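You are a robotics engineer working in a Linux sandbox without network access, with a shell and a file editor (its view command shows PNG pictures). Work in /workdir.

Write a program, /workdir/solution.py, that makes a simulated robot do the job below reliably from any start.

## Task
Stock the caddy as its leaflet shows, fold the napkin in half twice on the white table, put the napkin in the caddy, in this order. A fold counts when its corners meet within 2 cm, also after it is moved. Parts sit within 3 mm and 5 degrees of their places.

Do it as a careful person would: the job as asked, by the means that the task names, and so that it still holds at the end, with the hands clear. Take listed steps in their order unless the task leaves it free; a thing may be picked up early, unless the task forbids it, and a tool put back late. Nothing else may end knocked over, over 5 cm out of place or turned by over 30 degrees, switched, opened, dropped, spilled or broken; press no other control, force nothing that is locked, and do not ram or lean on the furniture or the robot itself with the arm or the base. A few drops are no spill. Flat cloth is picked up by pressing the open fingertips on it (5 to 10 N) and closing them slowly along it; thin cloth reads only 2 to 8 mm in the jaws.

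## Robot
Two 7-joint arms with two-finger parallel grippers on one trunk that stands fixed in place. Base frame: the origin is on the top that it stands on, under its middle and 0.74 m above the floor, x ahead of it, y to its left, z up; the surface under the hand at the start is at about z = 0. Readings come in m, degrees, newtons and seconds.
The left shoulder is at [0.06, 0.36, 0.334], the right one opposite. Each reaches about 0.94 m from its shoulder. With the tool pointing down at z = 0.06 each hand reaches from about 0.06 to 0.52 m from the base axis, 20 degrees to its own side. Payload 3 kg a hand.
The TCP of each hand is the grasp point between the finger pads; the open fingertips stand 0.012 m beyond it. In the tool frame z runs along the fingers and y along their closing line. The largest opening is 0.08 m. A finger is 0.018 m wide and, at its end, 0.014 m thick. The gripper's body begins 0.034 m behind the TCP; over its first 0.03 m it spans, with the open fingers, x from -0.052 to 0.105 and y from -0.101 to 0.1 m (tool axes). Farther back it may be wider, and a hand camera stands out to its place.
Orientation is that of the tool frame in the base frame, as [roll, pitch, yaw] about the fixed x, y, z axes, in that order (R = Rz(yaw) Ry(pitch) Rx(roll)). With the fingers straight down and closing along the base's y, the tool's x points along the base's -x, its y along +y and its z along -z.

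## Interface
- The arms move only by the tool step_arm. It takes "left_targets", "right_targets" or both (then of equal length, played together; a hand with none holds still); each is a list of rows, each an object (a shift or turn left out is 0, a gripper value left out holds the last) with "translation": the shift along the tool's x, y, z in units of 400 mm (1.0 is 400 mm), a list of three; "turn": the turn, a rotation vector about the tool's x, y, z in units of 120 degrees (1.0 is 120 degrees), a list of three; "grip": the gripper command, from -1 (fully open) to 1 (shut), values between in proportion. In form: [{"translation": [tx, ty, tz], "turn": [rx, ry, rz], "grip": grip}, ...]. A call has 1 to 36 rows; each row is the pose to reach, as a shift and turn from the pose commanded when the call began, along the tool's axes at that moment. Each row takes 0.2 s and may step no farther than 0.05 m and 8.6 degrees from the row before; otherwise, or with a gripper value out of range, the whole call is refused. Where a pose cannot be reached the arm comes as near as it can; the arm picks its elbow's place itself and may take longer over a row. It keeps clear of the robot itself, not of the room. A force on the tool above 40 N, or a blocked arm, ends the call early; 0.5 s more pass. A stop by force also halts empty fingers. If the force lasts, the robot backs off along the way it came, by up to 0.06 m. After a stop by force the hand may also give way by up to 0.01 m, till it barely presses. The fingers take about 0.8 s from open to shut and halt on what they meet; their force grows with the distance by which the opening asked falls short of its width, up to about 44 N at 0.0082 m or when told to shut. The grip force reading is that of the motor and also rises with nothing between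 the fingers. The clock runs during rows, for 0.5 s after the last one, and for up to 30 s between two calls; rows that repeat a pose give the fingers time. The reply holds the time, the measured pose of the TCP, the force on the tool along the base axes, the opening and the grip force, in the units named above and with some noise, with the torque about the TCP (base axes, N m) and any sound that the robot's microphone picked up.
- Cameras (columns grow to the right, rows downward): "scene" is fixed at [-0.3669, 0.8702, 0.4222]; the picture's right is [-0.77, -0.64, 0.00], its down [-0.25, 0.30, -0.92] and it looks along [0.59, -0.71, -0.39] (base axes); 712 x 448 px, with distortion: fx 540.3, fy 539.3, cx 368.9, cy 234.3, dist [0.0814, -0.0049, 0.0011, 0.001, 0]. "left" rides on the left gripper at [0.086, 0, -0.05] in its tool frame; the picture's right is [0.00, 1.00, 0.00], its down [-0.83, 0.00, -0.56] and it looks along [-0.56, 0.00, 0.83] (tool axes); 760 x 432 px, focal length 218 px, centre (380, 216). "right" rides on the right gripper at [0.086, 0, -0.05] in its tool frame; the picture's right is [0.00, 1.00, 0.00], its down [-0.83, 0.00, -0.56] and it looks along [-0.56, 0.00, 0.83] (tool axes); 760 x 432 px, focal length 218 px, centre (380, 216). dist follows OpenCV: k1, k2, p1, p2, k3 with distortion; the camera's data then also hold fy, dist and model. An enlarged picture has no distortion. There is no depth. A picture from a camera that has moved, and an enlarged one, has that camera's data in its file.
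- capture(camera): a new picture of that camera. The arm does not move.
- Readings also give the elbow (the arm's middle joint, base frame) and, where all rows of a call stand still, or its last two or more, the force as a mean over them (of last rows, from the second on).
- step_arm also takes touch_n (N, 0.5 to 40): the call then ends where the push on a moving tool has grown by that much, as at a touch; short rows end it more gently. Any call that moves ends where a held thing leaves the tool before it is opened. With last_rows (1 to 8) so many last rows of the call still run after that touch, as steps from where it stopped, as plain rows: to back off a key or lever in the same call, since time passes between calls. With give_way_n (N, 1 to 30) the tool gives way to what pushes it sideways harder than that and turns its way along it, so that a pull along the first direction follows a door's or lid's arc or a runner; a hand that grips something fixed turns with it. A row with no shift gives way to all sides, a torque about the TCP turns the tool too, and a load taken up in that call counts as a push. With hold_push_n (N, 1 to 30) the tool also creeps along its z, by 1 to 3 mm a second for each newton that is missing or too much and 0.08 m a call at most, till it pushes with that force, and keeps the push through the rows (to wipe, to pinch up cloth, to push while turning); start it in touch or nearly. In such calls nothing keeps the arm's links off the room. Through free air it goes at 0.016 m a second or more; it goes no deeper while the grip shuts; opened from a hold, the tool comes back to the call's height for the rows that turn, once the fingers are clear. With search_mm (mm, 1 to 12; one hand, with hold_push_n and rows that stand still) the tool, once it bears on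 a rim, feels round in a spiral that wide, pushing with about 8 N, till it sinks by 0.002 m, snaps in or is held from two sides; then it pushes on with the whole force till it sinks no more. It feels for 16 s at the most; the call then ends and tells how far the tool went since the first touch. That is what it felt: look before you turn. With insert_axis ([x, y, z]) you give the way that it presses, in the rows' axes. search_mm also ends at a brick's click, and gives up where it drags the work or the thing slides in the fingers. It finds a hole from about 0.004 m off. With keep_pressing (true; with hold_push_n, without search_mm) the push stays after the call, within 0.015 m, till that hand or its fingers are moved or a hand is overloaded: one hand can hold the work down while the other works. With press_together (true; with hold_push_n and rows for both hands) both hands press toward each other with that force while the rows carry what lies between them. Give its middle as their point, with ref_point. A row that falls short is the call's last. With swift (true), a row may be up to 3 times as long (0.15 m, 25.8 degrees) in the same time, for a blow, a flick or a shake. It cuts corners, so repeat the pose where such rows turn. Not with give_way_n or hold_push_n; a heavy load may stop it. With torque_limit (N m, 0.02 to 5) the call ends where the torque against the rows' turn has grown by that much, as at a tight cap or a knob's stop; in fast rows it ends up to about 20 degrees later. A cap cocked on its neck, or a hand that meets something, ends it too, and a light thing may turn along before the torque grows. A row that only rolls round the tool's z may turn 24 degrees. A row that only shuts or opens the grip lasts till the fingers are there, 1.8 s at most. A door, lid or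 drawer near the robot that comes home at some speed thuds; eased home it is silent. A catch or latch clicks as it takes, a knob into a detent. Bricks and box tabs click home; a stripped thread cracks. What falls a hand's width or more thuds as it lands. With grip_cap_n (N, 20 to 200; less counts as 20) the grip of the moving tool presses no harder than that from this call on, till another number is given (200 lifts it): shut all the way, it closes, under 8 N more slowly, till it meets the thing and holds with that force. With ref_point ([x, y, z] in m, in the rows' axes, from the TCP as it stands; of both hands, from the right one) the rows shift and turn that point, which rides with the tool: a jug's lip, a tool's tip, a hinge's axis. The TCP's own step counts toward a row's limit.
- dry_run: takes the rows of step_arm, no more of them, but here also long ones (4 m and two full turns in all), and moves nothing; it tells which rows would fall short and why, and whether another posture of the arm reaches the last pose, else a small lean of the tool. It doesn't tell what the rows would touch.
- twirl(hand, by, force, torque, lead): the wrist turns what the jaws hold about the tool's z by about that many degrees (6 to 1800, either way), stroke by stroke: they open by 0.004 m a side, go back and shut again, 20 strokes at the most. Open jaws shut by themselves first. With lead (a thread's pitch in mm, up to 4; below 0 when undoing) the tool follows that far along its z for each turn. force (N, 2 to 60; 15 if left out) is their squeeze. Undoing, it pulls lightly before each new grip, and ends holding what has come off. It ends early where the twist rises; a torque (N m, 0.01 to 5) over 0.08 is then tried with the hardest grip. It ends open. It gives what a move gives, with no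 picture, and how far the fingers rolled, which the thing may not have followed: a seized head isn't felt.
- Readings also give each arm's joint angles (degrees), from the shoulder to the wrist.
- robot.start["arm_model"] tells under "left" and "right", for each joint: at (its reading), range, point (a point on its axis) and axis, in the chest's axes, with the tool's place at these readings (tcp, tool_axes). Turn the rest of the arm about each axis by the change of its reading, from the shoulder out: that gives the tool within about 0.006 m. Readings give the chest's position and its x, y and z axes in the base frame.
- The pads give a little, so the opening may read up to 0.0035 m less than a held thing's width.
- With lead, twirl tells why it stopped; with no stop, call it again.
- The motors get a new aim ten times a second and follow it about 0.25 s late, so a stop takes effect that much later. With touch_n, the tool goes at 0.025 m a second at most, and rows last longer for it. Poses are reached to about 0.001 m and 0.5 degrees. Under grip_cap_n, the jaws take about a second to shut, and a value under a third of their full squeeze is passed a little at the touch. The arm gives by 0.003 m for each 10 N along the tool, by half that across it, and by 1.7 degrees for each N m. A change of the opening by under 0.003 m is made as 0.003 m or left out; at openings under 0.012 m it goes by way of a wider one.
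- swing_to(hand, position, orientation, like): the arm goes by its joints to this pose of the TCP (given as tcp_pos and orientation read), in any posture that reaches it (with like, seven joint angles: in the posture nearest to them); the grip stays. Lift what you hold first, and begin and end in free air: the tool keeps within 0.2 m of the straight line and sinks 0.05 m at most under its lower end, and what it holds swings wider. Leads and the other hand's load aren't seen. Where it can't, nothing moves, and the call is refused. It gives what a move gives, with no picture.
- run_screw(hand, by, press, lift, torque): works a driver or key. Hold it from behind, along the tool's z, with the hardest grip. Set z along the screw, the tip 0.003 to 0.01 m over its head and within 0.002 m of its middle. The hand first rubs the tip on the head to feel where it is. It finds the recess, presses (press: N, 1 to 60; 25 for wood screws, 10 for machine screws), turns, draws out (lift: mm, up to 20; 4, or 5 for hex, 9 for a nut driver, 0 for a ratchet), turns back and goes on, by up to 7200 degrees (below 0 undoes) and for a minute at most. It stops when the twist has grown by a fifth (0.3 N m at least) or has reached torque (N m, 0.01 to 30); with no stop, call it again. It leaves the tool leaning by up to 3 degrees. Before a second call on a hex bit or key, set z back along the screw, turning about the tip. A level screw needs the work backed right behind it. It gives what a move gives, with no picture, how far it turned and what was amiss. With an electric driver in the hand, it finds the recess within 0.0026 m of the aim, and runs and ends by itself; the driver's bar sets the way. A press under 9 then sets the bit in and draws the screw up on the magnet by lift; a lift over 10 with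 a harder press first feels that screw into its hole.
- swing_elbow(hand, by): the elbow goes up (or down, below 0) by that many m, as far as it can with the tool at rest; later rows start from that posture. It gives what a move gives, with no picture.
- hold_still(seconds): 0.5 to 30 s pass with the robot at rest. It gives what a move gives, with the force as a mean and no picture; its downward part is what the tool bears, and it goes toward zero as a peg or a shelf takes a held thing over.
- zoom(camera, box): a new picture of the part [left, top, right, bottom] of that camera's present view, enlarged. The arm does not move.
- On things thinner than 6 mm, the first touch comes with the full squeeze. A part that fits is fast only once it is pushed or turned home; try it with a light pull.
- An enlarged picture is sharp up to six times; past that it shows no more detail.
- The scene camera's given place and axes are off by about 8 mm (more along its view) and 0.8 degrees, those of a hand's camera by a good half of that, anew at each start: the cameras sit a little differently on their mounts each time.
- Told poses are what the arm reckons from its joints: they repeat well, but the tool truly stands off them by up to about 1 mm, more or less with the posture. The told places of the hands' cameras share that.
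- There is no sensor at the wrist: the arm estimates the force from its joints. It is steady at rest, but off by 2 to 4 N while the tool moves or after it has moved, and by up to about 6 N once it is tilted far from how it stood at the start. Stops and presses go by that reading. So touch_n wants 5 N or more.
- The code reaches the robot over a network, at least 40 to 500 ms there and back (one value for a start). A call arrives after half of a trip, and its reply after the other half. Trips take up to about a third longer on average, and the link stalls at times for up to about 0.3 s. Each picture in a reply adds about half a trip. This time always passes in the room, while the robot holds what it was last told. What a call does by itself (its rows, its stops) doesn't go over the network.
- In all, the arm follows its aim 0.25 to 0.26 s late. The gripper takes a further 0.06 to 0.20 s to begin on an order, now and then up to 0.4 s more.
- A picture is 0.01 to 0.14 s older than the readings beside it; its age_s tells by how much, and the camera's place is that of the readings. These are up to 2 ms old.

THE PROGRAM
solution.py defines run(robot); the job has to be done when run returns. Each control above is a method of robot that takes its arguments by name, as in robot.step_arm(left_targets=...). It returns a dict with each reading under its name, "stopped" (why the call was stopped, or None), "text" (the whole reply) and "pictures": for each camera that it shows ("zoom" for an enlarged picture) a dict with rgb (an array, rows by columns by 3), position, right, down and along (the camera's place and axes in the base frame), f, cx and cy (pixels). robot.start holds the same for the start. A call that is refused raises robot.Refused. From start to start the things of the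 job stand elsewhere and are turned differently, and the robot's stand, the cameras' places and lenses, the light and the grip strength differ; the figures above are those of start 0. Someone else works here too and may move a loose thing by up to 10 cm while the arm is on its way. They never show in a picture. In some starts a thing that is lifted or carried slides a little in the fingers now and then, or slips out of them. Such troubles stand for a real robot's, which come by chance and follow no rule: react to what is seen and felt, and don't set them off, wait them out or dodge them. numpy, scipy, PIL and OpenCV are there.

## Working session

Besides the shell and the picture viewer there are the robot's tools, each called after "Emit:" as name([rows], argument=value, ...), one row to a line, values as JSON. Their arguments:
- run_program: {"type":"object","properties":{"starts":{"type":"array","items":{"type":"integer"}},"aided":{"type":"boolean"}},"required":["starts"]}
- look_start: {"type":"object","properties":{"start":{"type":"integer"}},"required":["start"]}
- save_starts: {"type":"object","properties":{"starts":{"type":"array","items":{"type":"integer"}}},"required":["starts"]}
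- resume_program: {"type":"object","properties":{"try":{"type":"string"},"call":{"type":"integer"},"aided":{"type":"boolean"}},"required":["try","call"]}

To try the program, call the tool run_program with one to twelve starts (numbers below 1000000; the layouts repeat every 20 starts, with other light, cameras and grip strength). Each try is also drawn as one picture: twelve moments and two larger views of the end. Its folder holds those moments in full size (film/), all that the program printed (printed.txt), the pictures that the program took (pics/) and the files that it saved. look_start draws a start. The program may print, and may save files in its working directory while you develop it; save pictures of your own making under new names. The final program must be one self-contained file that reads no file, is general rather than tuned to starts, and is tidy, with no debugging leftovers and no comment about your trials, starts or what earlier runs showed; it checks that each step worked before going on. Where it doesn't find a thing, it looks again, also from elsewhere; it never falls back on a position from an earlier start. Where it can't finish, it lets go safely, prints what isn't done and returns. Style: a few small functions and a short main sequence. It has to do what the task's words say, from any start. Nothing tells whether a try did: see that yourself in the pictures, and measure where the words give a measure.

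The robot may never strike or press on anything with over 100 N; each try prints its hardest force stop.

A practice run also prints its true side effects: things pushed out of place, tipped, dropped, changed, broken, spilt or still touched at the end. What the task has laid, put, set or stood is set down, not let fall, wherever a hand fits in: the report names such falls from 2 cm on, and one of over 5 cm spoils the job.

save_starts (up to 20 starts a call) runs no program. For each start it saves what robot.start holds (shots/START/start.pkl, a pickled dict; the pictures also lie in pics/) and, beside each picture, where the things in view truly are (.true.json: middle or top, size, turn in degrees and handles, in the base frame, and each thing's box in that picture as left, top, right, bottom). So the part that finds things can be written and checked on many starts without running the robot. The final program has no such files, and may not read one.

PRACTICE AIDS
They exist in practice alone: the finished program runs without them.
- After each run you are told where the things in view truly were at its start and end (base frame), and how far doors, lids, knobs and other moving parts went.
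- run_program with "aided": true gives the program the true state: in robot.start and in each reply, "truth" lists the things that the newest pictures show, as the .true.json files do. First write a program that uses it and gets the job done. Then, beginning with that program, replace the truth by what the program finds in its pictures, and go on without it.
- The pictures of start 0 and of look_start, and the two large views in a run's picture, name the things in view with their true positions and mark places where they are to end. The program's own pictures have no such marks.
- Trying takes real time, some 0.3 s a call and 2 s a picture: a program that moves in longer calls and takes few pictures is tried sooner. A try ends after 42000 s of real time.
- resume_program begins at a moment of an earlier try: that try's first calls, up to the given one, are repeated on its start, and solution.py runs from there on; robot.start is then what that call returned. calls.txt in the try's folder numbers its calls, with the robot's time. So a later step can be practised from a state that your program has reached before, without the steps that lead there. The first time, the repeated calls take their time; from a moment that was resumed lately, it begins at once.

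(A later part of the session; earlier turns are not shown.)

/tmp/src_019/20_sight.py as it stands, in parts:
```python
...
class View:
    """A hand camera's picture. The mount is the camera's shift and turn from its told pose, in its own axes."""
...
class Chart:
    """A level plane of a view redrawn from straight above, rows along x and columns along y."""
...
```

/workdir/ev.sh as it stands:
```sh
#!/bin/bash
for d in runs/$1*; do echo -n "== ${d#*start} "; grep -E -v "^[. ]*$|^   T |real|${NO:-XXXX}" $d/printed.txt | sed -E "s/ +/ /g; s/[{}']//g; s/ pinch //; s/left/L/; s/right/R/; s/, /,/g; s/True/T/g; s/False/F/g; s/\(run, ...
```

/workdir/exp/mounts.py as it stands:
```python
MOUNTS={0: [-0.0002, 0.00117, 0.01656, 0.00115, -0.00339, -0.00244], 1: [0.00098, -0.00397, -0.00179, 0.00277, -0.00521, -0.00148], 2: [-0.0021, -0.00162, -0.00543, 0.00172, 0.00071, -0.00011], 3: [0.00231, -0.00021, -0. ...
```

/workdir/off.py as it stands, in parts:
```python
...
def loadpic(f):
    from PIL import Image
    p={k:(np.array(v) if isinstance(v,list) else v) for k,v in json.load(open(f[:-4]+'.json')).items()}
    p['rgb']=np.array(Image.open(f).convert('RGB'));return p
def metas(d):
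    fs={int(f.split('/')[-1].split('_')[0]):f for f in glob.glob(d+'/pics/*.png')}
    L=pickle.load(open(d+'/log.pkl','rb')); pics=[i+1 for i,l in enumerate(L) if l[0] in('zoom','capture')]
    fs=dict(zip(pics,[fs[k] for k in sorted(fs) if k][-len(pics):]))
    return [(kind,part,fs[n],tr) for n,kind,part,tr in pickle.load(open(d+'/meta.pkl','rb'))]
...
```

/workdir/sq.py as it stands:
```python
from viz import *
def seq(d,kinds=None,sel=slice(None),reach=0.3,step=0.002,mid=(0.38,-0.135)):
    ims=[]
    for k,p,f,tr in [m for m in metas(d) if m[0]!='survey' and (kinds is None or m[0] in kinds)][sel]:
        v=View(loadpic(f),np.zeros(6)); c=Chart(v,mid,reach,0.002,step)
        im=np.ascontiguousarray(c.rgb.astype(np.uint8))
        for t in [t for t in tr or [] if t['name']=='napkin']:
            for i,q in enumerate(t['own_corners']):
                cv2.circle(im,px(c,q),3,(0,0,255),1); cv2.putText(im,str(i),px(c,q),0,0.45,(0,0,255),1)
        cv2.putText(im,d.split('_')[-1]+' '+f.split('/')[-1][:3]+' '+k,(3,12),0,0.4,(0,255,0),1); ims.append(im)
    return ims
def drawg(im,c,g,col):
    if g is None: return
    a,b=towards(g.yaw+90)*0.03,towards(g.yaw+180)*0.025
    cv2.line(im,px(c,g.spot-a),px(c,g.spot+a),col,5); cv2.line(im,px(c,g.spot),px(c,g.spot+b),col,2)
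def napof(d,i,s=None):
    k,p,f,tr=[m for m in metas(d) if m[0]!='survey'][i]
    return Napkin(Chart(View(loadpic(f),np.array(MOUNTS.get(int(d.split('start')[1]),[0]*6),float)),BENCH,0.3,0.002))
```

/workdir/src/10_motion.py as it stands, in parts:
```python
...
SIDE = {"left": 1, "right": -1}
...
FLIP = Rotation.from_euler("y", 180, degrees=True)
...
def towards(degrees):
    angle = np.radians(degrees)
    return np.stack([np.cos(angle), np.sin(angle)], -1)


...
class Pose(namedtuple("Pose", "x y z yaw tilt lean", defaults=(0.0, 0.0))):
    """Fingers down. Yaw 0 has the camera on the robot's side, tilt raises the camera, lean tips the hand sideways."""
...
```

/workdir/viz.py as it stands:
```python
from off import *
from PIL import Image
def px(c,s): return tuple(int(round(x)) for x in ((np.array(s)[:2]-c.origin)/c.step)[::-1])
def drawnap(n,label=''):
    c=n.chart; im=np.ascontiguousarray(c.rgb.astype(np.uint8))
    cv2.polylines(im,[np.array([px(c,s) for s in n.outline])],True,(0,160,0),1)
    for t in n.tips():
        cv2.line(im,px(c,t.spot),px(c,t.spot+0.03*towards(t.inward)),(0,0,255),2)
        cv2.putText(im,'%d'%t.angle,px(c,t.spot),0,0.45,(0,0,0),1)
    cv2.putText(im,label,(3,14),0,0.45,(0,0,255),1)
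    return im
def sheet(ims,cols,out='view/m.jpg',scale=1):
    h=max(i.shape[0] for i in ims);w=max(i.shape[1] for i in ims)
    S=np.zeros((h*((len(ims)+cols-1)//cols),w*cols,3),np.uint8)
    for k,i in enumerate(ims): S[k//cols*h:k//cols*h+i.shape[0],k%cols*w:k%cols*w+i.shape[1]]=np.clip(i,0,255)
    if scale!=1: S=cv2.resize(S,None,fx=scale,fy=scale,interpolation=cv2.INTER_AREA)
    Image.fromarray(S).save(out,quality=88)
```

Emit:
run_program(starts=[0,1,2,3,4,5,6,7,8,9,10,11], aided=true)

```text
start 0: the program ran to its end; ended at 63 s after 22 calls; force stops 0; side effects: none; picture: runs/021_start0/film.png
truly, at the start (base frame, m): white salt shaker middle [0.402, -0.447, 0.04], turned 90.0 degrees; black pepper shaker middle [0.402, -0.52, 0.04], turned 90.0 degrees; hot sauce bottle middle [0.402, -0.593, 0.064], turned -90.0 degrees; honey pot middle [0.328, -0.56, 0.031], turned 90.0 degrees; honey pot lid middle [0.328, -0.48, 0.021], turned 90.0 degrees; steel shaker cap middle [0.254, -0.447, 0.014], turned 90.0 degrees; steel shaker cap middle [0.254, -0.52, 0.014], turned 90.0 degrees; black sauce cap middle [0.254, -0.593, 0.015], turned 90.0 degrees; napkin middle [0.411, -0.239, 0.024], its own corners [[0.364, -0.354, 0.004], [0.411, -0.261, 0.001], [0.502, -0.132, 0.001], [0.342, -0.228, 0.006]], 22% lying open; white table top [0.365, -0.085, 0.0], turned -90.0 degrees; caddy top [0.328, -0.52, 0.006], turned -90.0 degrees; wooden table caddy middle [0.357, -0.52, 0.011], turned -90.0 degrees; leaflet middle [0.659, 0.196, 0.133], turned -97.0 degrees
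truly, at the end (base frame, m): white salt shaker middle [0.402, -0.447, 0.04], turned 90.0 degrees; black pepper shaker middle [0.402, -0.52, 0.04], turned 90.0 degrees; hot sauce bottle middle [0.402, -0.593, 0.064], turned -90.0 degrees; honey pot middle [0.328, -0.56, 0.031], turned 90.0 degrees; honey pot lid middle [0.328, -0.48, 0.021], turned 90.0 degrees; steel shaker cap middle [0.254, -0.447, 0.014], turned 90.0 degrees; steel shaker cap middle [0.254, -0.52, 0.014], turned 90.0 degrees; black sauce cap middle [0.254, -0.593, 0.015], turned 90.0 degrees; napkin middle [0.365, -0.171, 0.004], its own corners [[0.552, -0.282, 0.002], [0.442, -0.017, 0.001], [0.133, -0.088, 0.009], [0.446, -0.13, 0.001]], 58% lying open; white table top [0.365, -0.085, 0.0], turned -90.0 degrees; caddy top [0.328, -0.52, 0.006], turned -90.0 degrees; wooden table caddy middle [0.357, -0.52, 0.011], turned -90.0 degrees

start 1: the program ran to its end; ended at 101 s after 36 calls; force stops 0; side effects: none; picture: runs/021_start1/film.png
truly, at the start (base frame, m): white salt shaker middle [0.402, -0.447, 0.04], turned 90.0 degrees; black pepper shaker middle [0.402, -0.52, 0.04], turned 90.0 degrees; hot sauce bottle middle [0.402, -0.593, 0.064], turned -90.0 degrees; honey pot middle [0.328, -0.56, 0.031], turned 90.0 degrees; honey pot lid middle [0.328, -0.48, 0.021], turned 90.0 degrees; steel shaker cap middle [0.254, -0.447, 0.014], turned 90.0 degrees; steel shaker cap middle [0.254, -0.52, 0.014], turned 90.0 degrees; black sauce cap middle [0.254, -0.593, 0.015], turned 90.0 degrees; napkin middle [0.411, -0.239, 0.024], its own corners [[0.364, -0.354, 0.004], [0.411, -0.261, 0.001], [0.502, -0.132, 0.001], [0.342, -0.228, 0.006]], 22% lying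 open; white table top [0.365, -0.085, 0.0], turned -90.0 degrees; caddy top [0.328, -0.52, 0.006], turned -90.0 degrees; wooden table caddy middle [0.357, -0.52, 0.011], turned -90.0 degrees; leaflet middle [0.632, 0.268, 0.133], turned -95.0 degrees
truly, at the end (base frame, m): white salt shaker middle [0.402, -0.447, 0.04], turned 90.0 degrees; black pepper shaker middle [0.402, -0.52, 0.04], turned 90.0 degrees; hot sauce bottle middle [0.402, -0.593, 0.064], turned -90.0 degrees; honey pot middle [0.328, -0.56, 0.031], turned 90.0 degrees; honey pot lid middle [0.328, -0.48, 0.021], turned 90.0 degrees; steel shaker cap middle [0.254, -0.447, 0.014], turned 90.0 degrees; steel shaker cap middle [0.254, -0.52, 0.014], turned 90.0 degrees; black sauce cap middle [0.254, -0.593, 0.015], turned 90.0 degrees; napkin middle [0.377, -0.131, 0.002], its own corners [[0.401, -0.326, 0.006], [0.195, -0.076, 0.006], [0.39, 0.104, 0.001], [0.571, -0.162, 0.001]], 86% lying open; white table top [0.365, -0.085, 0.0], turned -90.0 degrees; caddy top [0.328, -0.52, 0.006], turned -90.0 degrees; wooden table caddy middle [0.357, -0.52, 0.011], turned -90.0 degrees

start 2: the program ran to its end; ended at 142 s after 49 calls; force stops 0; side effects: none; picture: runs/021_start2/film.png
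truly, at the start (base frame, m): white salt shaker middle [0.402, -0.447, 0.04], turned 90.0 degrees; black pepper shaker middle [0.402, -0.52, 0.04], turned 90.0 degrees; hot sauce bottle middle [0.402, -0.593, 0.064], turned -90.0 degrees; honey pot middle [0.328, -0.56, 0.031], turned 90.0 degrees; honey pot lid middle [0.328, -0.48, 0.021], turned 90.0 degrees; steel shaker cap middle [0.254, -0.447, 0.014], turned 90.0 degrees; steel shaker cap middle [0.254, -0.52, 0.014], turned 90.0 degrees; black sauce cap middle [0.254, -0.593, 0.015], turned 90.0 degrees; napkin middle [0.411, -0.239, 0.024], its own corners [[0.364, -0.354, 0.004], [0.411, -0.261, 0.001], [0.502, -0.132, 0.001], [0.342, -0.228, 0.006]], 22% lying open; white table top [0.365, -0.085, 0.0], turned -90.0 degrees; caddy top [0.328, -0.52, 0.006], turned -90.0 degrees; wooden table caddy middle [0.357, -0.52, 0.011], turned -90.0 degrees; leaflet middle [0.632, 0.228, 0.133], turned -94.0 degrees
truly, at the end (base frame, m): white salt shaker middle [0.402, -0.447, 0.04], turned 90.0 degrees; black pepper shaker middle [0.402, -0.52, 0.04], turned 90.0 degrees; hot sauce bottle middle [0.402, -0.593, 0.064], turned -90.0 degrees; honey pot middle [0.328, -0.56, 0.031], turned 90.0 degrees; honey pot lid middle [0.328, -0.48, 0.021], turned 90.0 degrees; steel shaker cap middle [0.254, -0.447, 0.014], turned 90.0 degrees; steel shaker cap middle [0.254, -0.52, 0.014], turned 90.0 degrees; black sauce cap middle [0.254, -0.593, 0.015], turned 90.0 degrees; napkin middle [0.342, -0.148, 0.004], its own corners [[0.533, -0.261, 0.001], [0.365, -0.001, 0.027], [0.15, -0.045, 0.003], [0.434, -0.113, 0.007]], 55% lying open; white table top [0.365, -0.085, 0.0], turned -90.0 degrees; caddy top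 [0.328, -0.52, 0.006], turned -90.0 degrees; blue shorts middle [0.334, 0.352, 0.04], its own corners (two of the hem, then the upper outer ends) [[0.391, 0.168, 0.034], [0.407, 0.186, 0.042], [0.487, 0.3, 0.033], [0.487, 0.289, 0.042]], the middle of its top edge [0.495, 0.48, 0.048], 33% lying open; folded beige shorts middle [0.346, 0.325, 0.024], turned -89.0 degrees; folded grey shorts middle [0.338, 0.322, 0.008], turned -91.0 degrees; leaflet middle [0.632, 0.228, 0.133], turned -94.0 degrees; wooden table caddy middle [0.357, -0.52, 0.011], turned -90.0 degrees

start 3: the program ran to its end; ended at 62 s after 22 calls; force stops 0; side effects: none; picture: runs/021_start3/film.png
truly, at the start (base frame, m): white salt shaker middle [0.402, -0.447, 0.04], turned 90.0 degrees; black pepper shaker middle [0.402, -0.52, 0.04], turned 90.0 degrees; hot sauce bottle middle [0.402, -0.593, 0.064], turned -90.0 degrees; honey pot middle [0.328, -0.56, 0.031], turned 90.0 degrees; honey pot lid middle [0.328, -0.48, 0.021], turned 90.0 degrees; steel shaker cap middle [0.254, -0.447, 0.014], turned 90.0 degrees; steel shaker cap middle [0.254, -0.52, 0.014], turned 90.0 degrees; black sauce cap middle [0.254, -0.593, 0.015], turned 90.0 degrees; napkin middle [0.411, -0.239, 0.024], its own corners [[0.363, -0.354, 0.004], [0.411, -0.261, 0.001], [0.502, -0.132, 0.001], [0.342, -0.228, 0.006]], 22% lying open; white table top [0.365, -0.085, 0.0], turned -90.0 degrees; caddy top [0.328, -0.52, 0.006], turned -90.0 degrees; wooden table caddy middle [0.357, -0.52, 0.011], turned -90.0 degrees; leaflet middle [0.643, 0.222, 0.133], turned -90.0 degrees
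truly, at the end (base frame, m): white salt shaker middle [0.402, -0.447, 0.04], turned 90.0 degrees; black pepper shaker middle [0.402, -0.52, 0.04], turned 90.0 degrees; hot sauce bottle middle [0.402, -0.593, 0.064], turned -90.0 degrees; honey pot middle [0.328, -0.56, 0.031], turned 90.0 degrees; honey pot lid middle [0.328, -0.48, 0.021], turned 90.0 degrees; steel shaker cap middle [0.254, -0.447, 0.014], turned 90.0 degrees; steel shaker cap middle [0.254, -0.52, 0.014], turned 90.0 degrees; napkin middle [0.356, -0.222, 0.007], its own corners [[0.516, -0.341, 0.002], [0.454, -0.205, 0.001], [0.163, -0.087, 0.01], [0.38, -0.274, 0.001]], 35% lying open; white table top [0.365, -0.085, 0.0], turned -90.0 degrees; caddy top [0.328, -0.52, 0.006], turned -90.0 degrees; wooden table caddy middle [0.357, -0.52, 0.011], turned -90.0 degrees

start 4: the program ran to its end; ended at 96 s after 35 calls; force stops 0; side effects: none; picture: runs/021_start4/film.png
truly, at the start (base frame, m): white salt shaker middle [0.402, -0.447, 0.04], turned 90.0 degrees; black pepper shaker middle [0.402, -0.52, 0.04], turned 90.0 degrees; hot sauce bottle middle [0.402, -0.593, 0.064], turned -90.0 degrees; honey pot middle [0.328, -0.56, 0.031], turned 90.0 degrees; honey pot lid middle [0.328, -0.48, 0.021], turned 90.0 degrees; steel shaker cap middle [0.254, -0.447, 0.014], turned 90.0 degrees; steel shaker cap middle [0.254, -0.52, 0.014], turned 90.0 degrees; black sauce cap middle [0.254, -0.593, 0.015], turned 90.0 degrees; napkin middle [0.411, -0.239, 0.024], its own corners [[0.364, -0.354, 0.004], [0.411, -0.261, 0.001], [0.502, -0.132, 0.001], [0.342, -0.228, 0.006]], 22% lying open; white table top [0.365, -0.085, 0.0], turned -90.0 degrees; caddy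 top [0.328, -0.52, 0.006], turned -90.0 degrees; wooden table caddy middle [0.357, -0.52, 0.011], turned -90.0 degrees; leaflet middle [0.649, 0.197, 0.133], turned -92.0 degrees
truly, at the end (base frame, m): white salt shaker middle [0.402, -0.447, 0.04], turned 90.0 degrees; black pepper shaker middle [0.402, -0.52, 0.04], turned 90.0 degrees; hot sauce bottle middle [0.402, -0.593, 0.064], turned -90.0 degrees; honey pot middle [0.328, -0.56, 0.031], turned 90.0 degrees; honey pot lid middle [0.328, -0.48, 0.021], turned 90.0 degrees; steel shaker cap middle [0.254, -0.447, 0.014], turned 90.0 degrees; steel shaker cap middle [0.254, -0.52, 0.014], turned 90.0 degrees; black sauce cap middle [0.254, -0.593, 0.015], turned 90.0 degrees; napkin middle [0.38, -0.187, 0.004], its own corners [[0.454, -0.305, 0.001], [0.213, -0.097, 0.002], [0.432, 0.031, 0.001], [0.547, -0.272, 0.001]], 68% lying open; white table top [0.365, -0.085, 0.0], turned -90.0 degrees; caddy top [0.328, -0.52, 0.006], turned -90.0 degrees; wooden table caddy middle [0.357, -0.52, 0.011], turned -90.0 degrees

start 5: the program ran to its end; ended at 130 s after 49 calls; force stops 0; side effects: none; picture: runs/021_start5/film.png
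truly, at the start (base frame, m): white salt shaker middle [0.402, -0.447, 0.04], turned 90.0 degrees; black pepper shaker middle [0.402, -0.52, 0.04], turned 90.0 degrees; hot sauce bottle middle [0.402, -0.593, 0.064], turned -90.0 degrees; honey pot middle [0.328, -0.56, 0.031], turned 90.0 degrees; honey pot lid middle [0.328, -0.48, 0.021], turned 90.0 degrees; steel shaker cap middle [0.254, -0.447, 0.014], turned 90.0 degrees; steel shaker cap middle [0.254, -0.52, 0.014], turned 90.0 degrees; black sauce cap middle [0.254, -0.593, 0.015], turned 90.0 degrees; napkin middle [0.411, -0.239, 0.024], its own corners [[0.364, -0.354, 0.004], [0.411, -0.261, 0.001], [0.502, -0.132, 0.001], [0.342, -0.228, 0.006]], 22% lying open; white table top [0.365, -0.085, 0.0], turned -90.0 degrees; caddy top [0.328, -0.52, 0.006], turned -90.0 degrees; wooden table caddy middle [0.357, -0.52, 0.011], turned -90.0 degrees; leaflet middle [0.651, 0.173, 0.133], turned -89.0 degrees
truly, at the end (base frame, m): white salt shaker middle [0.402, -0.447, 0.04], turned 90.0 degrees; black pepper shaker middle [0.402, -0.52, 0.04], turned 90.0 degrees; hot sauce bottle middle [0.402, -0.593, 0.064], turned -90.0 degrees; honey pot middle [0.328, -0.56, 0.031], turned 90.0 degrees; honey pot lid middle [0.328, -0.48, 0.021], turned 90.0 degrees; steel shaker cap middle [0.254, -0.447, 0.014], turned 90.0 degrees; steel shaker cap middle [0.254, -0.52, 0.014], turned 90.0 degrees; black sauce cap middle [0.254, -0.593, 0.015], turned 90.0 degrees; napkin middle [0.341, -0.176, 0.006], its own corners [[0.417, -0.084, 0.002], [0.202, -0.079, 0.003], [0.415, -0.046, 0.003], [0.454, -0.27, 0.005]], 41% lying open; white table top [0.365, -0.085, 0.0], turned -90.0 degrees; caddy top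 [0.328, -0.52, 0.006], turned -90.0 degrees; blue shorts middle [0.334, 0.352, 0.04], its own corners (two of the hem, then the upper outer ends) [[0.391, 0.168, 0.034], [0.407, 0.186, 0.042], [0.487, 0.3, 0.033], [0.487, 0.289, 0.042]], the middle of its top edge [0.495, 0.48, 0.048], 33% lying open; folded beige shorts middle [0.346, 0.325, 0.024], turned -89.0 degrees; folded grey shorts middle [0.338, 0.322, 0.008], turned -91.0 degrees; leaflet middle [0.651, 0.173, 0.133], turned -89.0 degrees; wooden table caddy middle [0.357, -0.52, 0.011], turned -90.0 degrees

start 6: the program ran to its end; ended at 130 s after 49 calls; force stops 0; side effects: none; picture: runs/021_start6/film.png
truly, at the start (base frame, m): white salt shaker middle [0.402, -0.447, 0.04], turned 90.0 degrees; black pepper shaker middle [0.402, -0.52, 0.04], turned 90.0 degrees; hot sauce bottle middle [0.402, -0.593, 0.064], turned -90.0 degrees; honey pot middle [0.328, -0.56, 0.031], turned 90.0 degrees; honey pot lid middle [0.328, -0.48, 0.021], turned 90.0 degrees; steel shaker cap middle [0.254, -0.447, 0.014], turned 90.0 degrees; steel shaker cap middle [0.254, -0.52, 0.014], turned 90.0 degrees; black sauce cap middle [0.254, -0.593, 0.015], turned 90.0 degrees; napkin middle [0.411, -0.239, 0.024], its own corners [[0.364, -0.354, 0.004], [0.411, -0.261, 0.001], [0.502, -0.132, 0.001], [0.342, -0.228, 0.006]], 22% lying open; white table top [0.365, -0.085, 0.0], turned -90.0 degrees; caddy top [0.328, -0.52, 0.006], turned -90.0 degrees; wooden table caddy middle [0.357, -0.52, 0.011], turned -90.0 degrees; leaflet middle [0.67, 0.295, 0.133], turned -87.0 degrees
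truly, at the end (base frame, m): white salt shaker middle [0.402, -0.447, 0.04], turned 90.0 degrees; black pepper shaker middle [0.402, -0.52, 0.04], turned 90.0 degrees; hot sauce bottle middle [0.402, -0.593, 0.064], turned -90.0 degrees; honey pot middle [0.328, -0.56, 0.031], turned 90.0 degrees; honey pot lid middle [0.328, -0.48, 0.021], turned 90.0 degrees; steel shaker cap middle [0.254, -0.447, 0.014], turned 90.0 degrees; steel shaker cap middle [0.254, -0.52, 0.014], turned 90.0 degrees; black sauce cap middle [0.254, -0.593, 0.015], turned 90.0 degrees; napkin middle [0.3, -0.183, 0.005], its own corners [[0.464, -0.346, 0.001], [0.35, -0.141, 0.001], [0.157, -0.034, 0.001], [0.354, -0.034, 0.005]], 50% lying open; white table top [0.365, -0.085, 0.0], turned -90.0 degrees; caddy top [0.328, -0.52, 0.006], turned -90.0 degrees; blue shorts middle [0.334, 0.352, 0.04], its own corners (two of the hem, then the upper outer ends) [[0.391, 0.168, 0.034], [0.407, 0.186, 0.042], [0.487, 0.3, 0.033], [0.487, 0.289, 0.042]], the middle of its top edge [0.495, 0.48, 0.048], 33% lying open; folded beige shorts middle [0.346, 0.325, 0.024], turned -89.0 degrees; folded grey shorts middle [0.338, 0.322, 0.008], turned -91.0 degrees; leaflet middle [0.67, 0.295, 0.133], turned -87.0 degrees; wooden table caddy middle [0.357, -0.52, 0.011], turned -90.0 degrees

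start 7: the program ran to its end; ended at 130 s after 45 calls; force stops 0; side effects: none; picture: runs/021_start7/film.png
truly, at the start (base frame, m): white salt shaker middle [0.402, -0.447, 0.04], turned 90.0 degrees; black pepper shaker middle [0.402, -0.52, 0.04], turned 90.0 degrees; hot sauce bottle middle [0.402, -0.593, 0.064], turned -90.0 degrees; honey pot middle [0.328, -0.56, 0.031], turned 90.0 degrees; honey pot lid middle [0.328, -0.48, 0.021], turned 90.0 degrees; steel shaker cap middle [0.254, -0.447, 0.014], turned 90.0 degrees; steel shaker cap middle [0.254, -0.52, 0.014], turned 90.0 degrees; black sauce cap middle [0.254, -0.593, 0.015], turned 90.0 degrees; napkin middle [0.411, -0.239, 0.024], its own corners [[0.364, -0.354, 0.004], [0.411, -0.261, 0.001], [0.502, -0.132, 0.001], [0.342, -0.228, 0.006]], 22% lying open; white table top [0.365, -0.085, 0.0], turned -90.0 degrees; caddy top [0.328, -0.52, 0.006], turned -90.0 degrees; wooden table caddy middle [0.357, -0.52, 0.011], turned -90.0 degrees; leaflet middle [0.639, 0.263, 0.133], turned -93.0 degrees
truly, at the end (base frame, m): white salt shaker middle [0.402, -0.447, 0.04], turned 90.0 degrees; black pepper shaker middle [0.402, -0.52, 0.04], turned 90.0 degrees; hot sauce bottle middle [0.402, -0.593, 0.064], turned -90.0 degrees; honey pot middle [0.328, -0.56, 0.031], turned 90.0 degrees; honey pot lid middle [0.328, -0.48, 0.021], turned 90.0 degrees; steel shaker cap middle [0.254, -0.447, 0.014], turned 90.0 degrees; steel shaker cap middle [0.254, -0.52, 0.014], turned 90.0 degrees; black sauce cap middle [0.254, -0.593, 0.015], turned 90.0 degrees; napkin middle [0.342, -0.228, 0.005], its own corners [[0.2, -0.052, 0.001], [0.491, -0.209, 0.003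], [0.483, -0.303, 0.009], [0.408, -0.151, 0.003]], 47% lying open; white table top [0.365, -0.085, 0.0], turned -90.0 degrees; caddy top [0.328, -0.52, 0.006], turned -90.0 degrees; wooden table caddy middle [0.357, -0.52, 0.011], turned -90.0 degrees

start 8: the program ran to its end; ended at 130 s after 49 calls; force stops 0; side effects: none; picture: runs/021_start8/film.png
truly, at the start (base frame, m): white salt shaker middle [0.402, -0.447, 0.04], turned 90.0 degrees; black pepper shaker middle [0.402, -0.52, 0.04], turned 90.0 degrees; hot sauce bottle middle [0.402, -0.593, 0.064], turned -90.0 degrees; honey pot middle [0.328, -0.56, 0.031], turned 90.0 degrees; honey pot lid middle [0.328, -0.48, 0.021], turned 90.0 degrees; steel shaker cap middle [0.254, -0.447, 0.014], turned 90.0 degrees; black sauce cap middle [0.254, -0.593, 0.015], turned 90.0 degrees; napkin middle [0.411, -0.239, 0.024], its own corners [[0.364, -0.354, 0.004], [0.411, -0.261, 0.001], [0.502, -0.132, 0.001], [0.342, -0.228, 0.006]], 22% lying open; white table top [0.365, -0.085, 0.0], turned -90.0 degrees; caddy top [0.328, -0.52, 0.006], turned -90.0 degrees; wooden table caddy middle [0.357, -0.52, 0.011], turned -90.0 degrees; leaflet middle [0.66, 0.186, 0.133], turned -88.0 degrees
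truly, at the end (base frame, m): white salt shaker middle [0.402, -0.447, 0.04], turned 90.0 degrees; black pepper shaker middle [0.402, -0.52, 0.04], turned 90.0 degrees; hot sauce bottle middle [0.402, -0.593, 0.064], turned -90.0 degrees; honey pot middle [0.328, -0.56, 0.031], turned 90.0 degrees; honey pot lid middle [0.328, -0.48, 0.021], turned 90.0 degrees; steel shaker cap middle [0.254, -0.447, 0.014], turned 90.0 degrees; steel shaker cap middle [0.254, -0.52, 0.014], turned 90.0 degrees; black sauce cap middle [0.254, -0.593, 0.015], turned 90.0 degrees; napkin middle [0.336, -0.168, 0.004], its own corners [[0.53, -0.279, 0.009], [0.39, 0.003, 0.001], [0.2, -0.05, 0.001], [0.422, -0.153, 0.002]], 60% lying open; white table top [0.365, -0.085, 0.0], turned -90.0 degrees; caddy top [0.328, -0.52, 0.006], turned -90.0 degrees; blue shorts middle [0.334, 0.352, 0.04], its own corners (two of the hem, then the upper outer ends) [[0.391, 0.168, 0.034], [0.407, 0.186, 0.042], [0.487, 0.3, 0.033], [0.487, 0.289, 0.042]], the middle of its top edge [0.495, 0.48, 0.048], 33% lying open; folded beige shorts middle [0.346, 0.325, 0.024], turned -89.0 degrees; folded grey shorts middle [0.338, 0.322, 0.008], turned -91.0 degrees; leaflet middle [0.66, 0.186, 0.133], turned -88.0 degrees; wooden table caddy middle [0.357, -0.52, 0.011], turned -90.0 degrees

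start 9: the program ran to its end; ended at 166 s after 79 calls; force stops 0; side effects: none; picture: runs/021_start9/film.png
truly, at the start (base frame, m): white salt shaker middle [0.402, -0.447, 0.04], turned 90.0 degrees; black pepper shaker middle [0.402, -0.52, 0.04], turned 90.0 degrees; hot sauce bottle middle [0.402, -0.593, 0.064], turned -90.0 degrees; honey pot middle [0.328, -0.56, 0.031], turned 90.0 degrees; honey pot lid middle [0.328, -0.48, 0.021], turned 90.0 degrees; steel shaker cap middle [0.254, -0.447, 0.014], turned 90.0 degrees; steel shaker cap middle [0.254, -0.52, 0.014], turned 90.0 degrees; napkin middle [0.411, -0.239, 0.024], its own corners [[0.364, -0.354, 0.004], [0.411, -0.261, 0.001], [0.502, -0.132, 0.001], [0.342, -0.228, 0.006]], 22% lying open; white table top [0.365, -0.085, 0.0], turned -90.0 degrees; caddy top [0.328, -0.52, 0.006], turned -90.0 degrees; wooden table caddy middle [0.357, -0.52, 0.011], turned -90.0 degrees; leaflet middle [0.626, 0.28, 0.133], turned -89.0 degrees
truly, at the end (base frame, m): white salt shaker middle [0.402, -0.447, 0.04], turned 90.0 degrees; black pepper shaker middle [0.402, -0.52, 0.04], turned 90.0 degrees; hot sauce bottle middle [0.402, -0.593, 0.064], turned -90.0 degrees; honey pot middle [0.328, -0.56, 0.031], turned 90.0 degrees; honey pot lid middle [0.328, -0.48, 0.021], turned 90.0 degrees; steel shaker cap middle [0.254, -0.447, 0.014], turned 90.0 degrees; steel shaker cap middle [0.254, -0.52, 0.014], turned 90.0 degrees; black sauce cap middle [0.254, -0.593, 0.015], turned 90.0 degrees; napkin middle [0.48, -0.123, 0.011], its own corners [[0.387, -0.135, 0.001], [0.426, -0.11, 0.002], [0.377, -0.113, 0.001], [0.387, -0.108, 0.018]], 22% lying open; white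 table top [0.365, -0.085, 0.0], turned -90.0 degrees; caddy top [0.328, -0.52, 0.006], turned -90.0 degrees; blue shorts middle [0.334, 0.352, 0.04], its own corners (two of the hem, then the upper outer ends) [[0.391, 0.168, 0.034], [0.407, 0.186, 0.042], [0.487, 0.3, 0.033], [0.487, 0.289, 0.042]], the middle of its top edge [0.495, 0.48, 0.048], 33% lying open; folded beige shorts middle [0.346, 0.325, 0.024], turned -89.0 degrees; folded grey shorts middle [0.338, 0.322, 0.008], turned -91.0 degrees; leaflet middle [0.626, 0.28, 0.133], turned -89.0 degrees; wooden table caddy middle [0.357, -0.52, 0.011], turned -90.0 degrees

start 10: the program ran to its end; ended at 126 s after 53 calls; force stops 0; side effects: none; picture: runs/021_start10/film.png
truly, at the start (base frame, m): white salt shaker middle [0.402, -0.447, 0.04], turned 90.0 degrees; black pepper shaker middle [0.402, -0.52, 0.04], turned 90.0 degrees; hot sauce bottle middle [0.402, -0.593, 0.064], turned -90.0 degrees; honey pot middle [0.328, -0.56, 0.031], turned 90.0 degrees; honey pot lid middle [0.328, -0.48, 0.021], turned 90.0 degrees; steel shaker cap middle [0.254, -0.447, 0.014], turned 90.0 degrees; steel shaker cap middle [0.254, -0.52, 0.014], turned 90.0 degrees; black sauce cap middle [0.254, -0.593, 0.015], turned 90.0 degrees; napkin middle [0.411, -0.239, 0.024], its own corners [[0.364, -0.354, 0.004], [0.411, -0.261, 0.001], [0.502, -0.132, 0.001], [0.342, -0.228, 0.006]], 22% lying open; white table top [0.365, -0.085, 0.0], turned -90.0 degrees; caddy top [0.328, -0.52, 0.006], turned -90.0 degrees; wooden table caddy middle [0.357, -0.52, 0.011], turned -90.0 degrees
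truly, at the end (base frame, m): white salt shaker middle [0.402, -0.447, 0.04], turned 90.0 degrees; black pepper shaker middle [0.402, -0.52, 0.04], turned 90.0 degrees; hot sauce bottle middle [0.402, -0.593, 0.064], turned -90.0 degrees; honey pot middle [0.328, -0.56, 0.031], turned 90.0 degrees; honey pot lid middle [0.328, -0.48, 0.021], turned 90.0 degrees; steel shaker cap middle [0.254, -0.447, 0.014], turned 90.0 degrees; steel shaker cap middle [0.254, -0.52, 0.014], turned 90.0 degrees; black sauce cap middle [0.254, -0.593, 0.015], turned 90.0 degrees; napkin middle [0.444, -0.121, 0.003], its own corners [[0.531, -0.291, 0.001], [0.279, -0.075, 0.001], [0.273, -0.02, 0.001], [0.491, -0.27, 0.001]], 50% lying open; white table top [0.365, -0.085, 0.0], turned -90.0 degrees; caddy top [0.328, -0.52, 0.006], turned -90.0 degrees; blue shorts middle [0.334, 0.352, 0.04], its own corners (two of the hem, then the upper outer ends) [[0.391, 0.168, 0.034], [0.407, 0.186, 0.042], [0.487, 0.3, 0.033], [0.487, 0.289, 0.042]], the middle of its top edge [0.495, 0.48, 0.048], 33% lying open; folded beige shorts middle [0.346, 0.325, 0.024], turned -89.0 degrees; folded grey shorts middle [0.338, 0.322, 0.008], turned -91.0 degrees; leaflet middle [0.64, 0.301, 0.133], turned -91.0 degrees; wooden table caddy middle [0.357, -0.52, 0.011], turned -90.0 degrees

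start 11: the program ran to its end; ended at 57 s after 22 calls; force stops 0; side effects: none; picture: runs/021_start11/film.png
truly, at the start (base frame, m): white salt shaker middle [0.402, -0.447, 0.04], turned 90.0 degrees; black pepper shaker middle [0.402, -0.52, 0.04], turned 90.0 degrees; hot sauce bottle middle [0.402, -0.593, 0.064], turned -90.0 degrees; honey pot middle [0.328, -0.56, 0.031], turned 90.0 degrees; honey pot lid middle [0.328, -0.48, 0.021], turned 90.0 degrees; steel shaker cap middle [0.254, -0.447, 0.014], turned 90.0 degrees; steel shaker cap middle [0.254, -0.52, 0.014], turned 90.0 degrees; black sauce cap middle [0.254, -0.593, 0.015], turned 90.0 degrees; napkin middle [0.411, -0.239, 0.024], its own corners [[0.364, -0.354, 0.004], [0.411, -0.261, 0.001], [0.502, -0.132, 0.001], [0.342, -0.228, 0.006]], 22% lying open; white table top [0.365, -0.085, 0.0], turned -90.0 degrees; caddy top [0.328, -0.52, 0.006], turned -90.0 degrees; wooden table caddy middle [0.357, -0.52, 0.011], turned -90.0 degrees; leaflet middle [0.65, 0.236, 0.133], turned -101.0 degrees
truly, at the end (base frame, m): white salt shaker middle [0.402, -0.447, 0.04], turned 90.0 degrees; black pepper shaker middle [0.402, -0.52, 0.04], turned 90.0 degrees; hot sauce bottle middle [0.402, -0.593, 0.064], turned -90.0 degrees; honey pot middle [0.328, -0.56, 0.031], turned 90.0 degrees; honey pot lid middle [0.328, -0.48, 0.021], turned 90.0 degrees; steel shaker cap middle [0.254, -0.447, 0.014], turned 90.0 degrees; steel shaker cap middle [0.254, -0.52, 0.014], turned 90.0 degrees; black sauce cap middle [0.254, -0.593, 0.015], turned 90.0 degrees; napkin middle [0.352, -0.229, 0.009], its own corners [[0.403, -0.296, 0.001], [0.441, -0.229, 0.01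], [0.178, -0.07, 0.008], [0.407, -0.272, 0.003]], 32% lying open; white table top [0.365, -0.085, 0.0], turned -90.0 degrees; caddy top [0.328, -0.52, 0.006], turned -90.0 degrees; wooden table caddy middle [0.357, -0.52, 0.011], turned -90.0 degrees
```

```bash
cd /workdir; NO='PARAM|search' X=640 ./ev.sh 021
```

```text
== 0  A0.23;(L,[51,-66],-155,0.002) 18 ;(R,[104,-58],207,0.0018) 49 ; taut 0.369 [-4,4];EXC Trouble(the R arm cannot make a move safely) [(main,1000),(spread,884),(let_go,801),(travel,178)];

== 1  A0.23;(L,[51,-68],-155,0.0024) 25 ;(R,[97,-73],201,0.0024) 52 ; taut 0.330 [-2,5]; A0.56;(R,[2,-178],-66,0.0021) (L,[70,35],-66,0.0021) 86 ; taut 0.292 [-1,2];EXC Trouble(the R arm cannot make a move safely) [(main,1000),(spread,884),(let_go,801),(travel,178)];

== 10  A0.23;(L,[49,-67],-155,0.002) 18 ;(R,[58,-45],97,0.0022) 42 ; taut 0.318 [-4,4]; A0.74;(R,[50,-201],-59,0.002) (L,[97,94],-59,0.002) 75 ; taut 0.307 [-3,2]; shape [266,330,302,333] [0,1,7,1]; FLAT [[-93,-159],[-106,172],[161,190],[133,-138]] [[-122,-164],[143,-145],[165,184],[-136,169]]; radial 0.411;(R,[-19,-143],-46,0.0025) (L,[5,162],-47,0.0022) 113 ; GAPS 1 03: 45,12: 55; shape [154,327,173,378] [23,3,2,36];EXC TypeError("NoneType object is not subscriptable") [(main,1003),(fold_second,903)];

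== 11  A0.23;(L,[51,-66],-155,0.002) 18 ;(R,[32,-29],102,0.0032) 44 ; taut 0.295 [-2,4];EXC Trouble(the R arm cannot make a move safely) [(main,1000),(spread,884),(let_go,801),(travel,178)];

== 2  A0.23;(L,[51,-66],-155,0.0022) 24 ;(R,[47,-52],103,0.0032) 50 ; taut 0.317 [-1,4]; A0.37;(L,[-93,129],258,0.0025) 89 ;(R,[53,-55],89,0.0022) 119 ; taut 0.352 [0,4]; shape [239,394,279,296] [2,88,6,27]; A0.58;EXC RuntimeError(no spread) [(main,1000),(spread,868)];

== 3  A0.23;(L,[50,-68],-155,0.0023) 20 ;(R,[52,-33],94,0.0039) 48 ; taut 0.295 [-3,2];EXC Trouble(the R arm cannot make a move safely) [(main,1000),(spread,884),(let_go,801),(travel,178)];

== 4  A0.23;(L,[51,-66],-155,0.0021) 18 ;(R,[95,-49],192,0.0025) 49 ; taut 0.391 [-6,2]; shape [219,347,331,253] [0,24,8,27]; A0.58;(R,[-37,-146],-82,0.0015) (L,[84,51],-82,0.0021) 84 ; taut 0.271 [-4,1];EXC Trouble(the R arm cannot make a move safely) [(main,1000),(spread,884),(let_go,800),(travel,178)];

== 5  A0.23;(L,[50,-67],-155,0.0022) 18 ;(R,[102,-35],98,0.0041) 47 ; taut 0.303 [-4,4]; A0.47;(L,[62,-35],182,0.002) 81 ;(R,[113,-33],387,0.002) 110 ; taut 0.360 [-3,1]; A0.44;EXC RuntimeError(no spread) [(main,1000),(spread,868)];

== 6  A0.23;(L,[51,-68],-155,0.0022) 18 ;(R,[87,-62],75,0.0022) 43 ; taut 0.439 [-5,4]; A0.43;(L,[-98,112],-75,0.0027) 77 ;(R,[97,-22],187,0.0019) 107 ; taut 0.301 [-5,3]; A0.52;EXC RuntimeError(no spread) [(main,1000),(spread,868)];

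== 7  A0.23;(L,[50,-67],-154,0.0021) 18 ;(R,[36,-43],105,0.0044) 49 ; taut 0.346 [-3,4]; A0.72;(L,[14,-170],131,0.0021) 87 ;(R,[35,-25],172,0.0039) 116 ; taut 0.300 [-5,5];EXC Trouble(the R arm cannot make a move safely) [(main,1000),(spread,884),(let_go,801),(travel,178)];

== 8  A0.23;(L,[50,-67],-155,0.0021) 21 ;(R,[60,-38],102,0.0028) 47 ; taut 0.343 [-2,3]; A0.37;(L,[-92,126],259,0.0024) 83 ;(R,[37,-31],72,0.0021) 110 ; taut 0.318 [-3,2]; A0.65;EXC RuntimeError(no spread) [(main,1000),(spread,868)];

== 9  A0.22;(L,[52,-66],-154,0.002) 17 ;(R,[19,-43],72,0.0088) 41 ; taut 0.333 [-4,6]; A0.63;(R,[73,-152],-48,0.0022) (L,[61,101],-48,0.002) 72 ; taut 0.302 [-2,4]; shape [292,322,295,334] [3,5,1,1]; FLAT [[-99,-163],[161,-139],[160,181],[-106,167]] [[-130,-167],[161,-145],[158,178],[-137,167]]; radial 0.427;(R,[-1,-143],-46,0.002) (L,[-3,158],-48,0.0022) 103 ; GAPS 1 01: 14,23: 9; shape [169,334,164,339] [4,1,4,8];(R,[59,-32],40,0.0026) 127 ; GAPS 2 01: 18,02: 27,03: 5,12: 20,13: 14,23: 24; shape [164,169,168,184] [2,3,7,11]; ok T;(R,[71,-112],39,0.0031) 151 ; GAPS 3 01: 46,02: 24,03: 31,12: 49,13: 42,23: 20; shape [153,160,178,136] [4,
```

```bash
cd /workdir && cat >> sq.py <<'E'
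def pinches(d):
    L=pickle.load(open(d+'/log.pkl','rb')); out=[]
    for i,(n,kw,now) in enumerate(L):
        if n=='step_arm' and kw.get('hold_push_n')==8:
            b=L[i-1][2]
            for h in SIDE:
                if h+'_targets' in kw:
                    yaw=(Rotation.from_euler('xyz',b[h+'_orientation'],degrees=True)*FLIP).as_euler('xyz',degrees=True)[2]
                    out.append((i,h,Pose(*b[h+'_tcp_pos'],yaw),now[h+'_finger_gap']))
    return out
def story(d,kinds=('spread','fold1','fold2','carry'),reach=0.28,step=0.002,mid=(0.36,-0.135)):
    M=[m for m in pickle.load(open(d+'/meta.pkl','rb'))]; ms=[(a[0],)+b for a,b in zip(M,metas(d)) if b[0] in kinds]; P=pinches(d); ims=[]
    for j,(n,k,p,f,tr) in enumerate(ms):
        c=Chart(View(loadpic(f),np.array(MOUNTS.get(int(d.split('start')[1]),[0]*6),float)),mid,reach,0.002,step)
        im=np.ascontiguousarray(c.rgb.astype(np.uint8)); nx=ms[j+1][0] if j+1<len(ms) else 1e9
        for i,h,g,gap in P:
            if n<=i<nx:
                a=towards(g.yaw+90)*0.03; cv2.line(im,px(c,g.spot-a),px(c,g.spot+a),(0,200,0) if gap>0.0011 else (0,0,0),3)
        for t in [t for t in tr or [] if t['name']=='napkin']:
            for i,q in enumerate(t['own_corners']):
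                cv2.circle(im,px(c,q),3,(0,0,255),-1); cv2.putText(im,str(i),px(c,q),0,0.55,(0,0,255),2)
        cv2.putText(im,d.split('start')[-1]+' '+k,(3,16),0,0.6,(0,0,0),2); ims.append(im)
    return ims
E
cat > /tmp/b.py <<'E'
from sq import *
ims=[]
for s in range(12): ims+=story(f'runs/021_start{s}')[1:]
print(len(ims)); sheet(ims,9,scale=0.75)
E
rm -f view/m.jpg; python3 - < /tmp/b.py
```

```text
36
```

View /workdir/view/m.jpg

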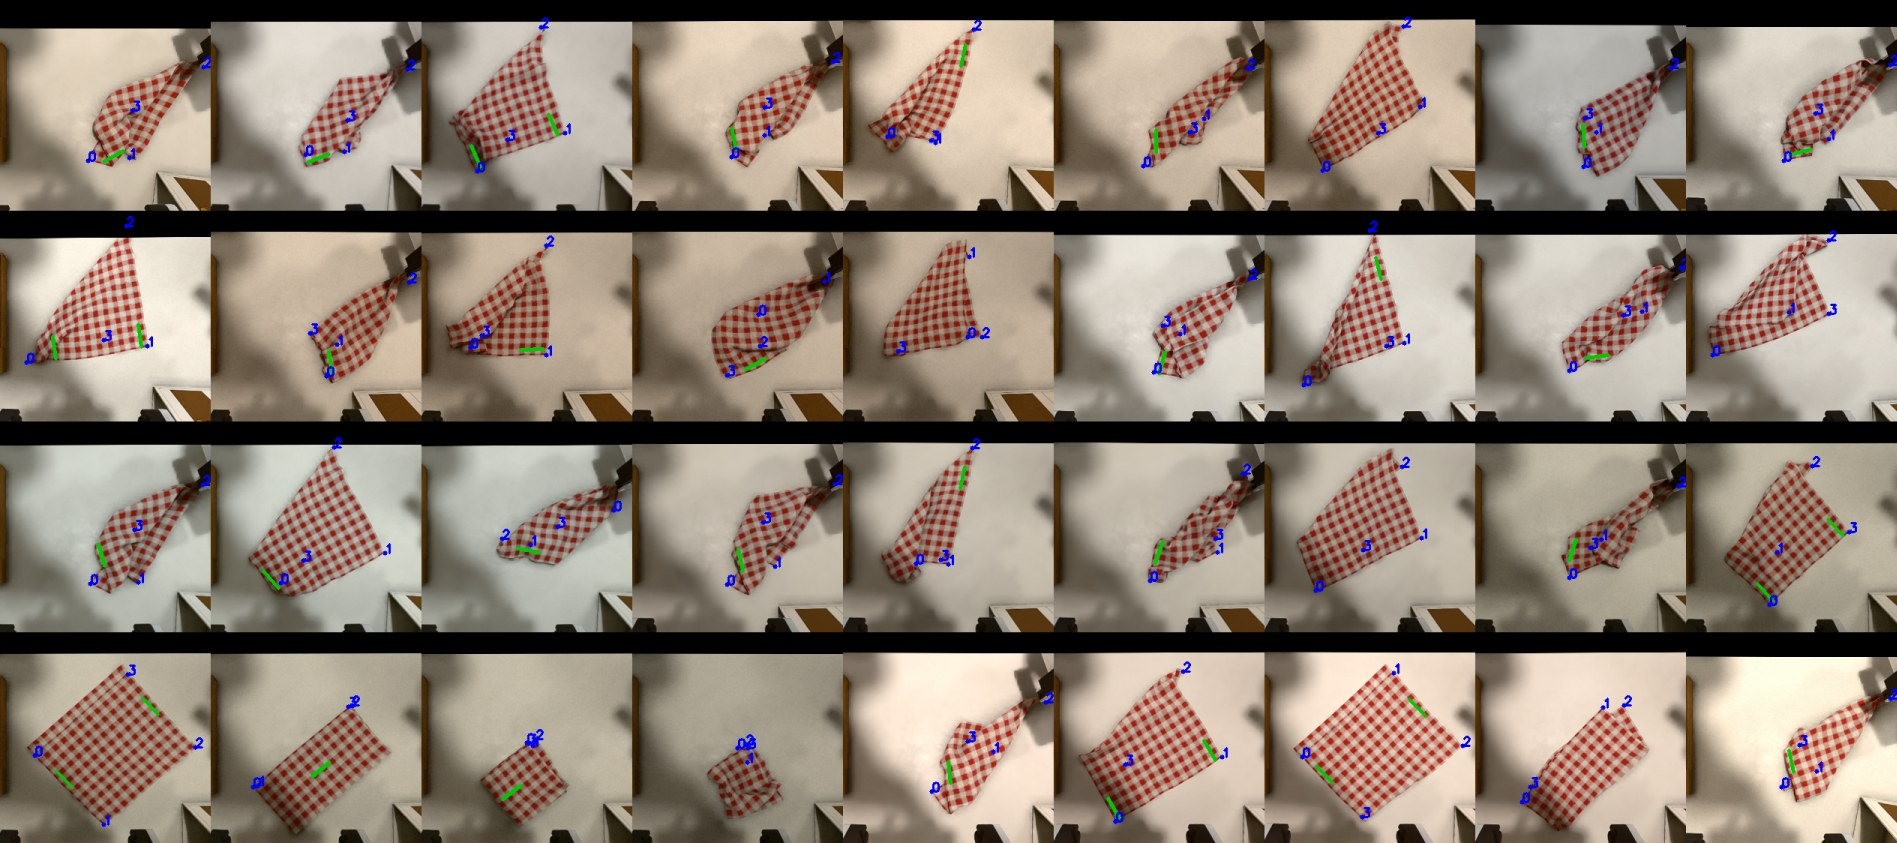

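```bash
cd /workdir && grep -v "^[. ]*$" runs/021_start9/printed.txt | tail -22; cat > /tmp/b.py <<'E'
from sq import *
d='runs/021_start9'
ims=story(d,('fold1','fold2','carry'),0.16,0.0007,(0.44,-0.12))
for k,p,f,tr in metas(d):
    if k in('pinch2','laid2','pinch3'): ims.append(cv2.resize(loadpic(f)['rgb'][60:360,230:530],(458,458),interpolation=cv2.INTER_CUBIC))
ims+=story('runs/021_start10',('spread','fold1'),0.23,0.001,(0.41,-0.13))[-2:]
sheet(ims,4)
for s in (0,1,3,4,7,11):
    L=pickle.load(open(f'runs/021_start{s}/log.pkl','rb')); print(s,L[-1][2]['right_joint angles'],L[-1][2]['right_tcp_pos'],L[-1][2]['right_elbow'])
print(LK['right'].model['range'].T)
E
rm -f view/m.jpg; python3 - < /tmp/b.py
```

```text
   taut 0.302 [-2, 4]
   T spread [[-99, -163], [161, -139], [160, 181], [-106, 167]] z [5 1 7 5] open 0.89 top 0.01
   shape [292, 322, 295, 334] [3, 5, 1, 1]
   FLAT [[-99, -163], [161, -139], [160, 181], [-106, 167]] [[-130, -167], [161, -145], [158, 178], [-137, 167]]
   radial 0.427
   pinch ('right', [-1, -143], -46, 0.002) ('left', [-3, 158], -48, 0.0022) 103 
   T fold1 [[-24, -201], [-16, -189], [-20, 141], [-23, 131]] z [1 1 1 1] open 0.52 top 0.013
   GAPS 1 {'01': 14, '23': 9}
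   shape [169, 334, 164, 339] [4, 1, 4, 8]
   pinch ('right', [59, -32], 40, 0.0026) 127 
   T pinch2 [[-22, -166], [-15, -158], [-14, 115], [-15, 96]] z [2 1 1 3] open 0.41 top 0.034
   T laid2 [[-6, 4], [12, 12], [2, 34], [-1, 11]] z [1 1 1 6] open 0.24 top 0.041
   T fold2 [[-5, 3], [12, 11], [2, 29], [-1, 5]] z [1 2 1 4] open 0.27 top 0.027
   GAPS 2 {'01': 18, '02': 27, '03': 5, '12': 20, '13': 14, '23': 24}
   shape [164, 169, 168, 184] [2, 3, 7, 11]
   ok True
   pinch ('right', [71, -112], 39, 0.0031) 151 
   T pinch3 [[7, 6], [35, 11], [23, 16], [27, -10]] z [1 1 1 8] open 0.2 top 0.048
   T carry [[5, -4], [51, -10], [12, 19], [23, 16]] z [ 1  2  1 18] open 0.22 top 0.036
   GAPS 3 {'01': 46, '02': 24, '03': 31, '12': 49, '13': 42, '23': 20}
   shape [153, 160, 178, 136] [4, 7, 10, 9]
real 1351.1173679828644 21:02:09
0 [-11.9, 10.3, 16.5, 155.2, -11.6, 15.4, -199.9] [0.4572, -0.3105, 0.0738] [0.1959, -0.3651, 0.6309]
1 [4.4, -0.3, -1.5, 173.2, -3.1, 7.4, 54.4] [0.3566, -0.3421, 0.0722] [0.1408, -0.3558, 0.6509]
3 [6.2, -0.4, -2.5, 173.4, 0.3, 7.1, -90.7] [0.3567, -0.341, 0.0727] [0.1401, -0.3551, 0.6509]
4 [5.1, 8.4, 0.5, 172.6, 1.1, -0.9, 54.7] [0.3503, -0.3327, 0.0424] [0.1871, -0.348, 0.635]
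7 [3.5, 0.4, 0.2, 172.4, 1.6, 7.2, -174.5] [0.3625, -0.3421, 0.072] [0.145, -0.3549, 0.649]
11 [-5.4, -0.4, 9.2, 173.4, 1.1, 6.9, -104.3] [0.3573, -0.342, 0.0727] [0.1399, -0.354, 0.6513]
[[-164.  -99. -164.    6. -164.  -33. -209.]
 [ 164.   99.  164.  174.  164.  179.  119.]]
```

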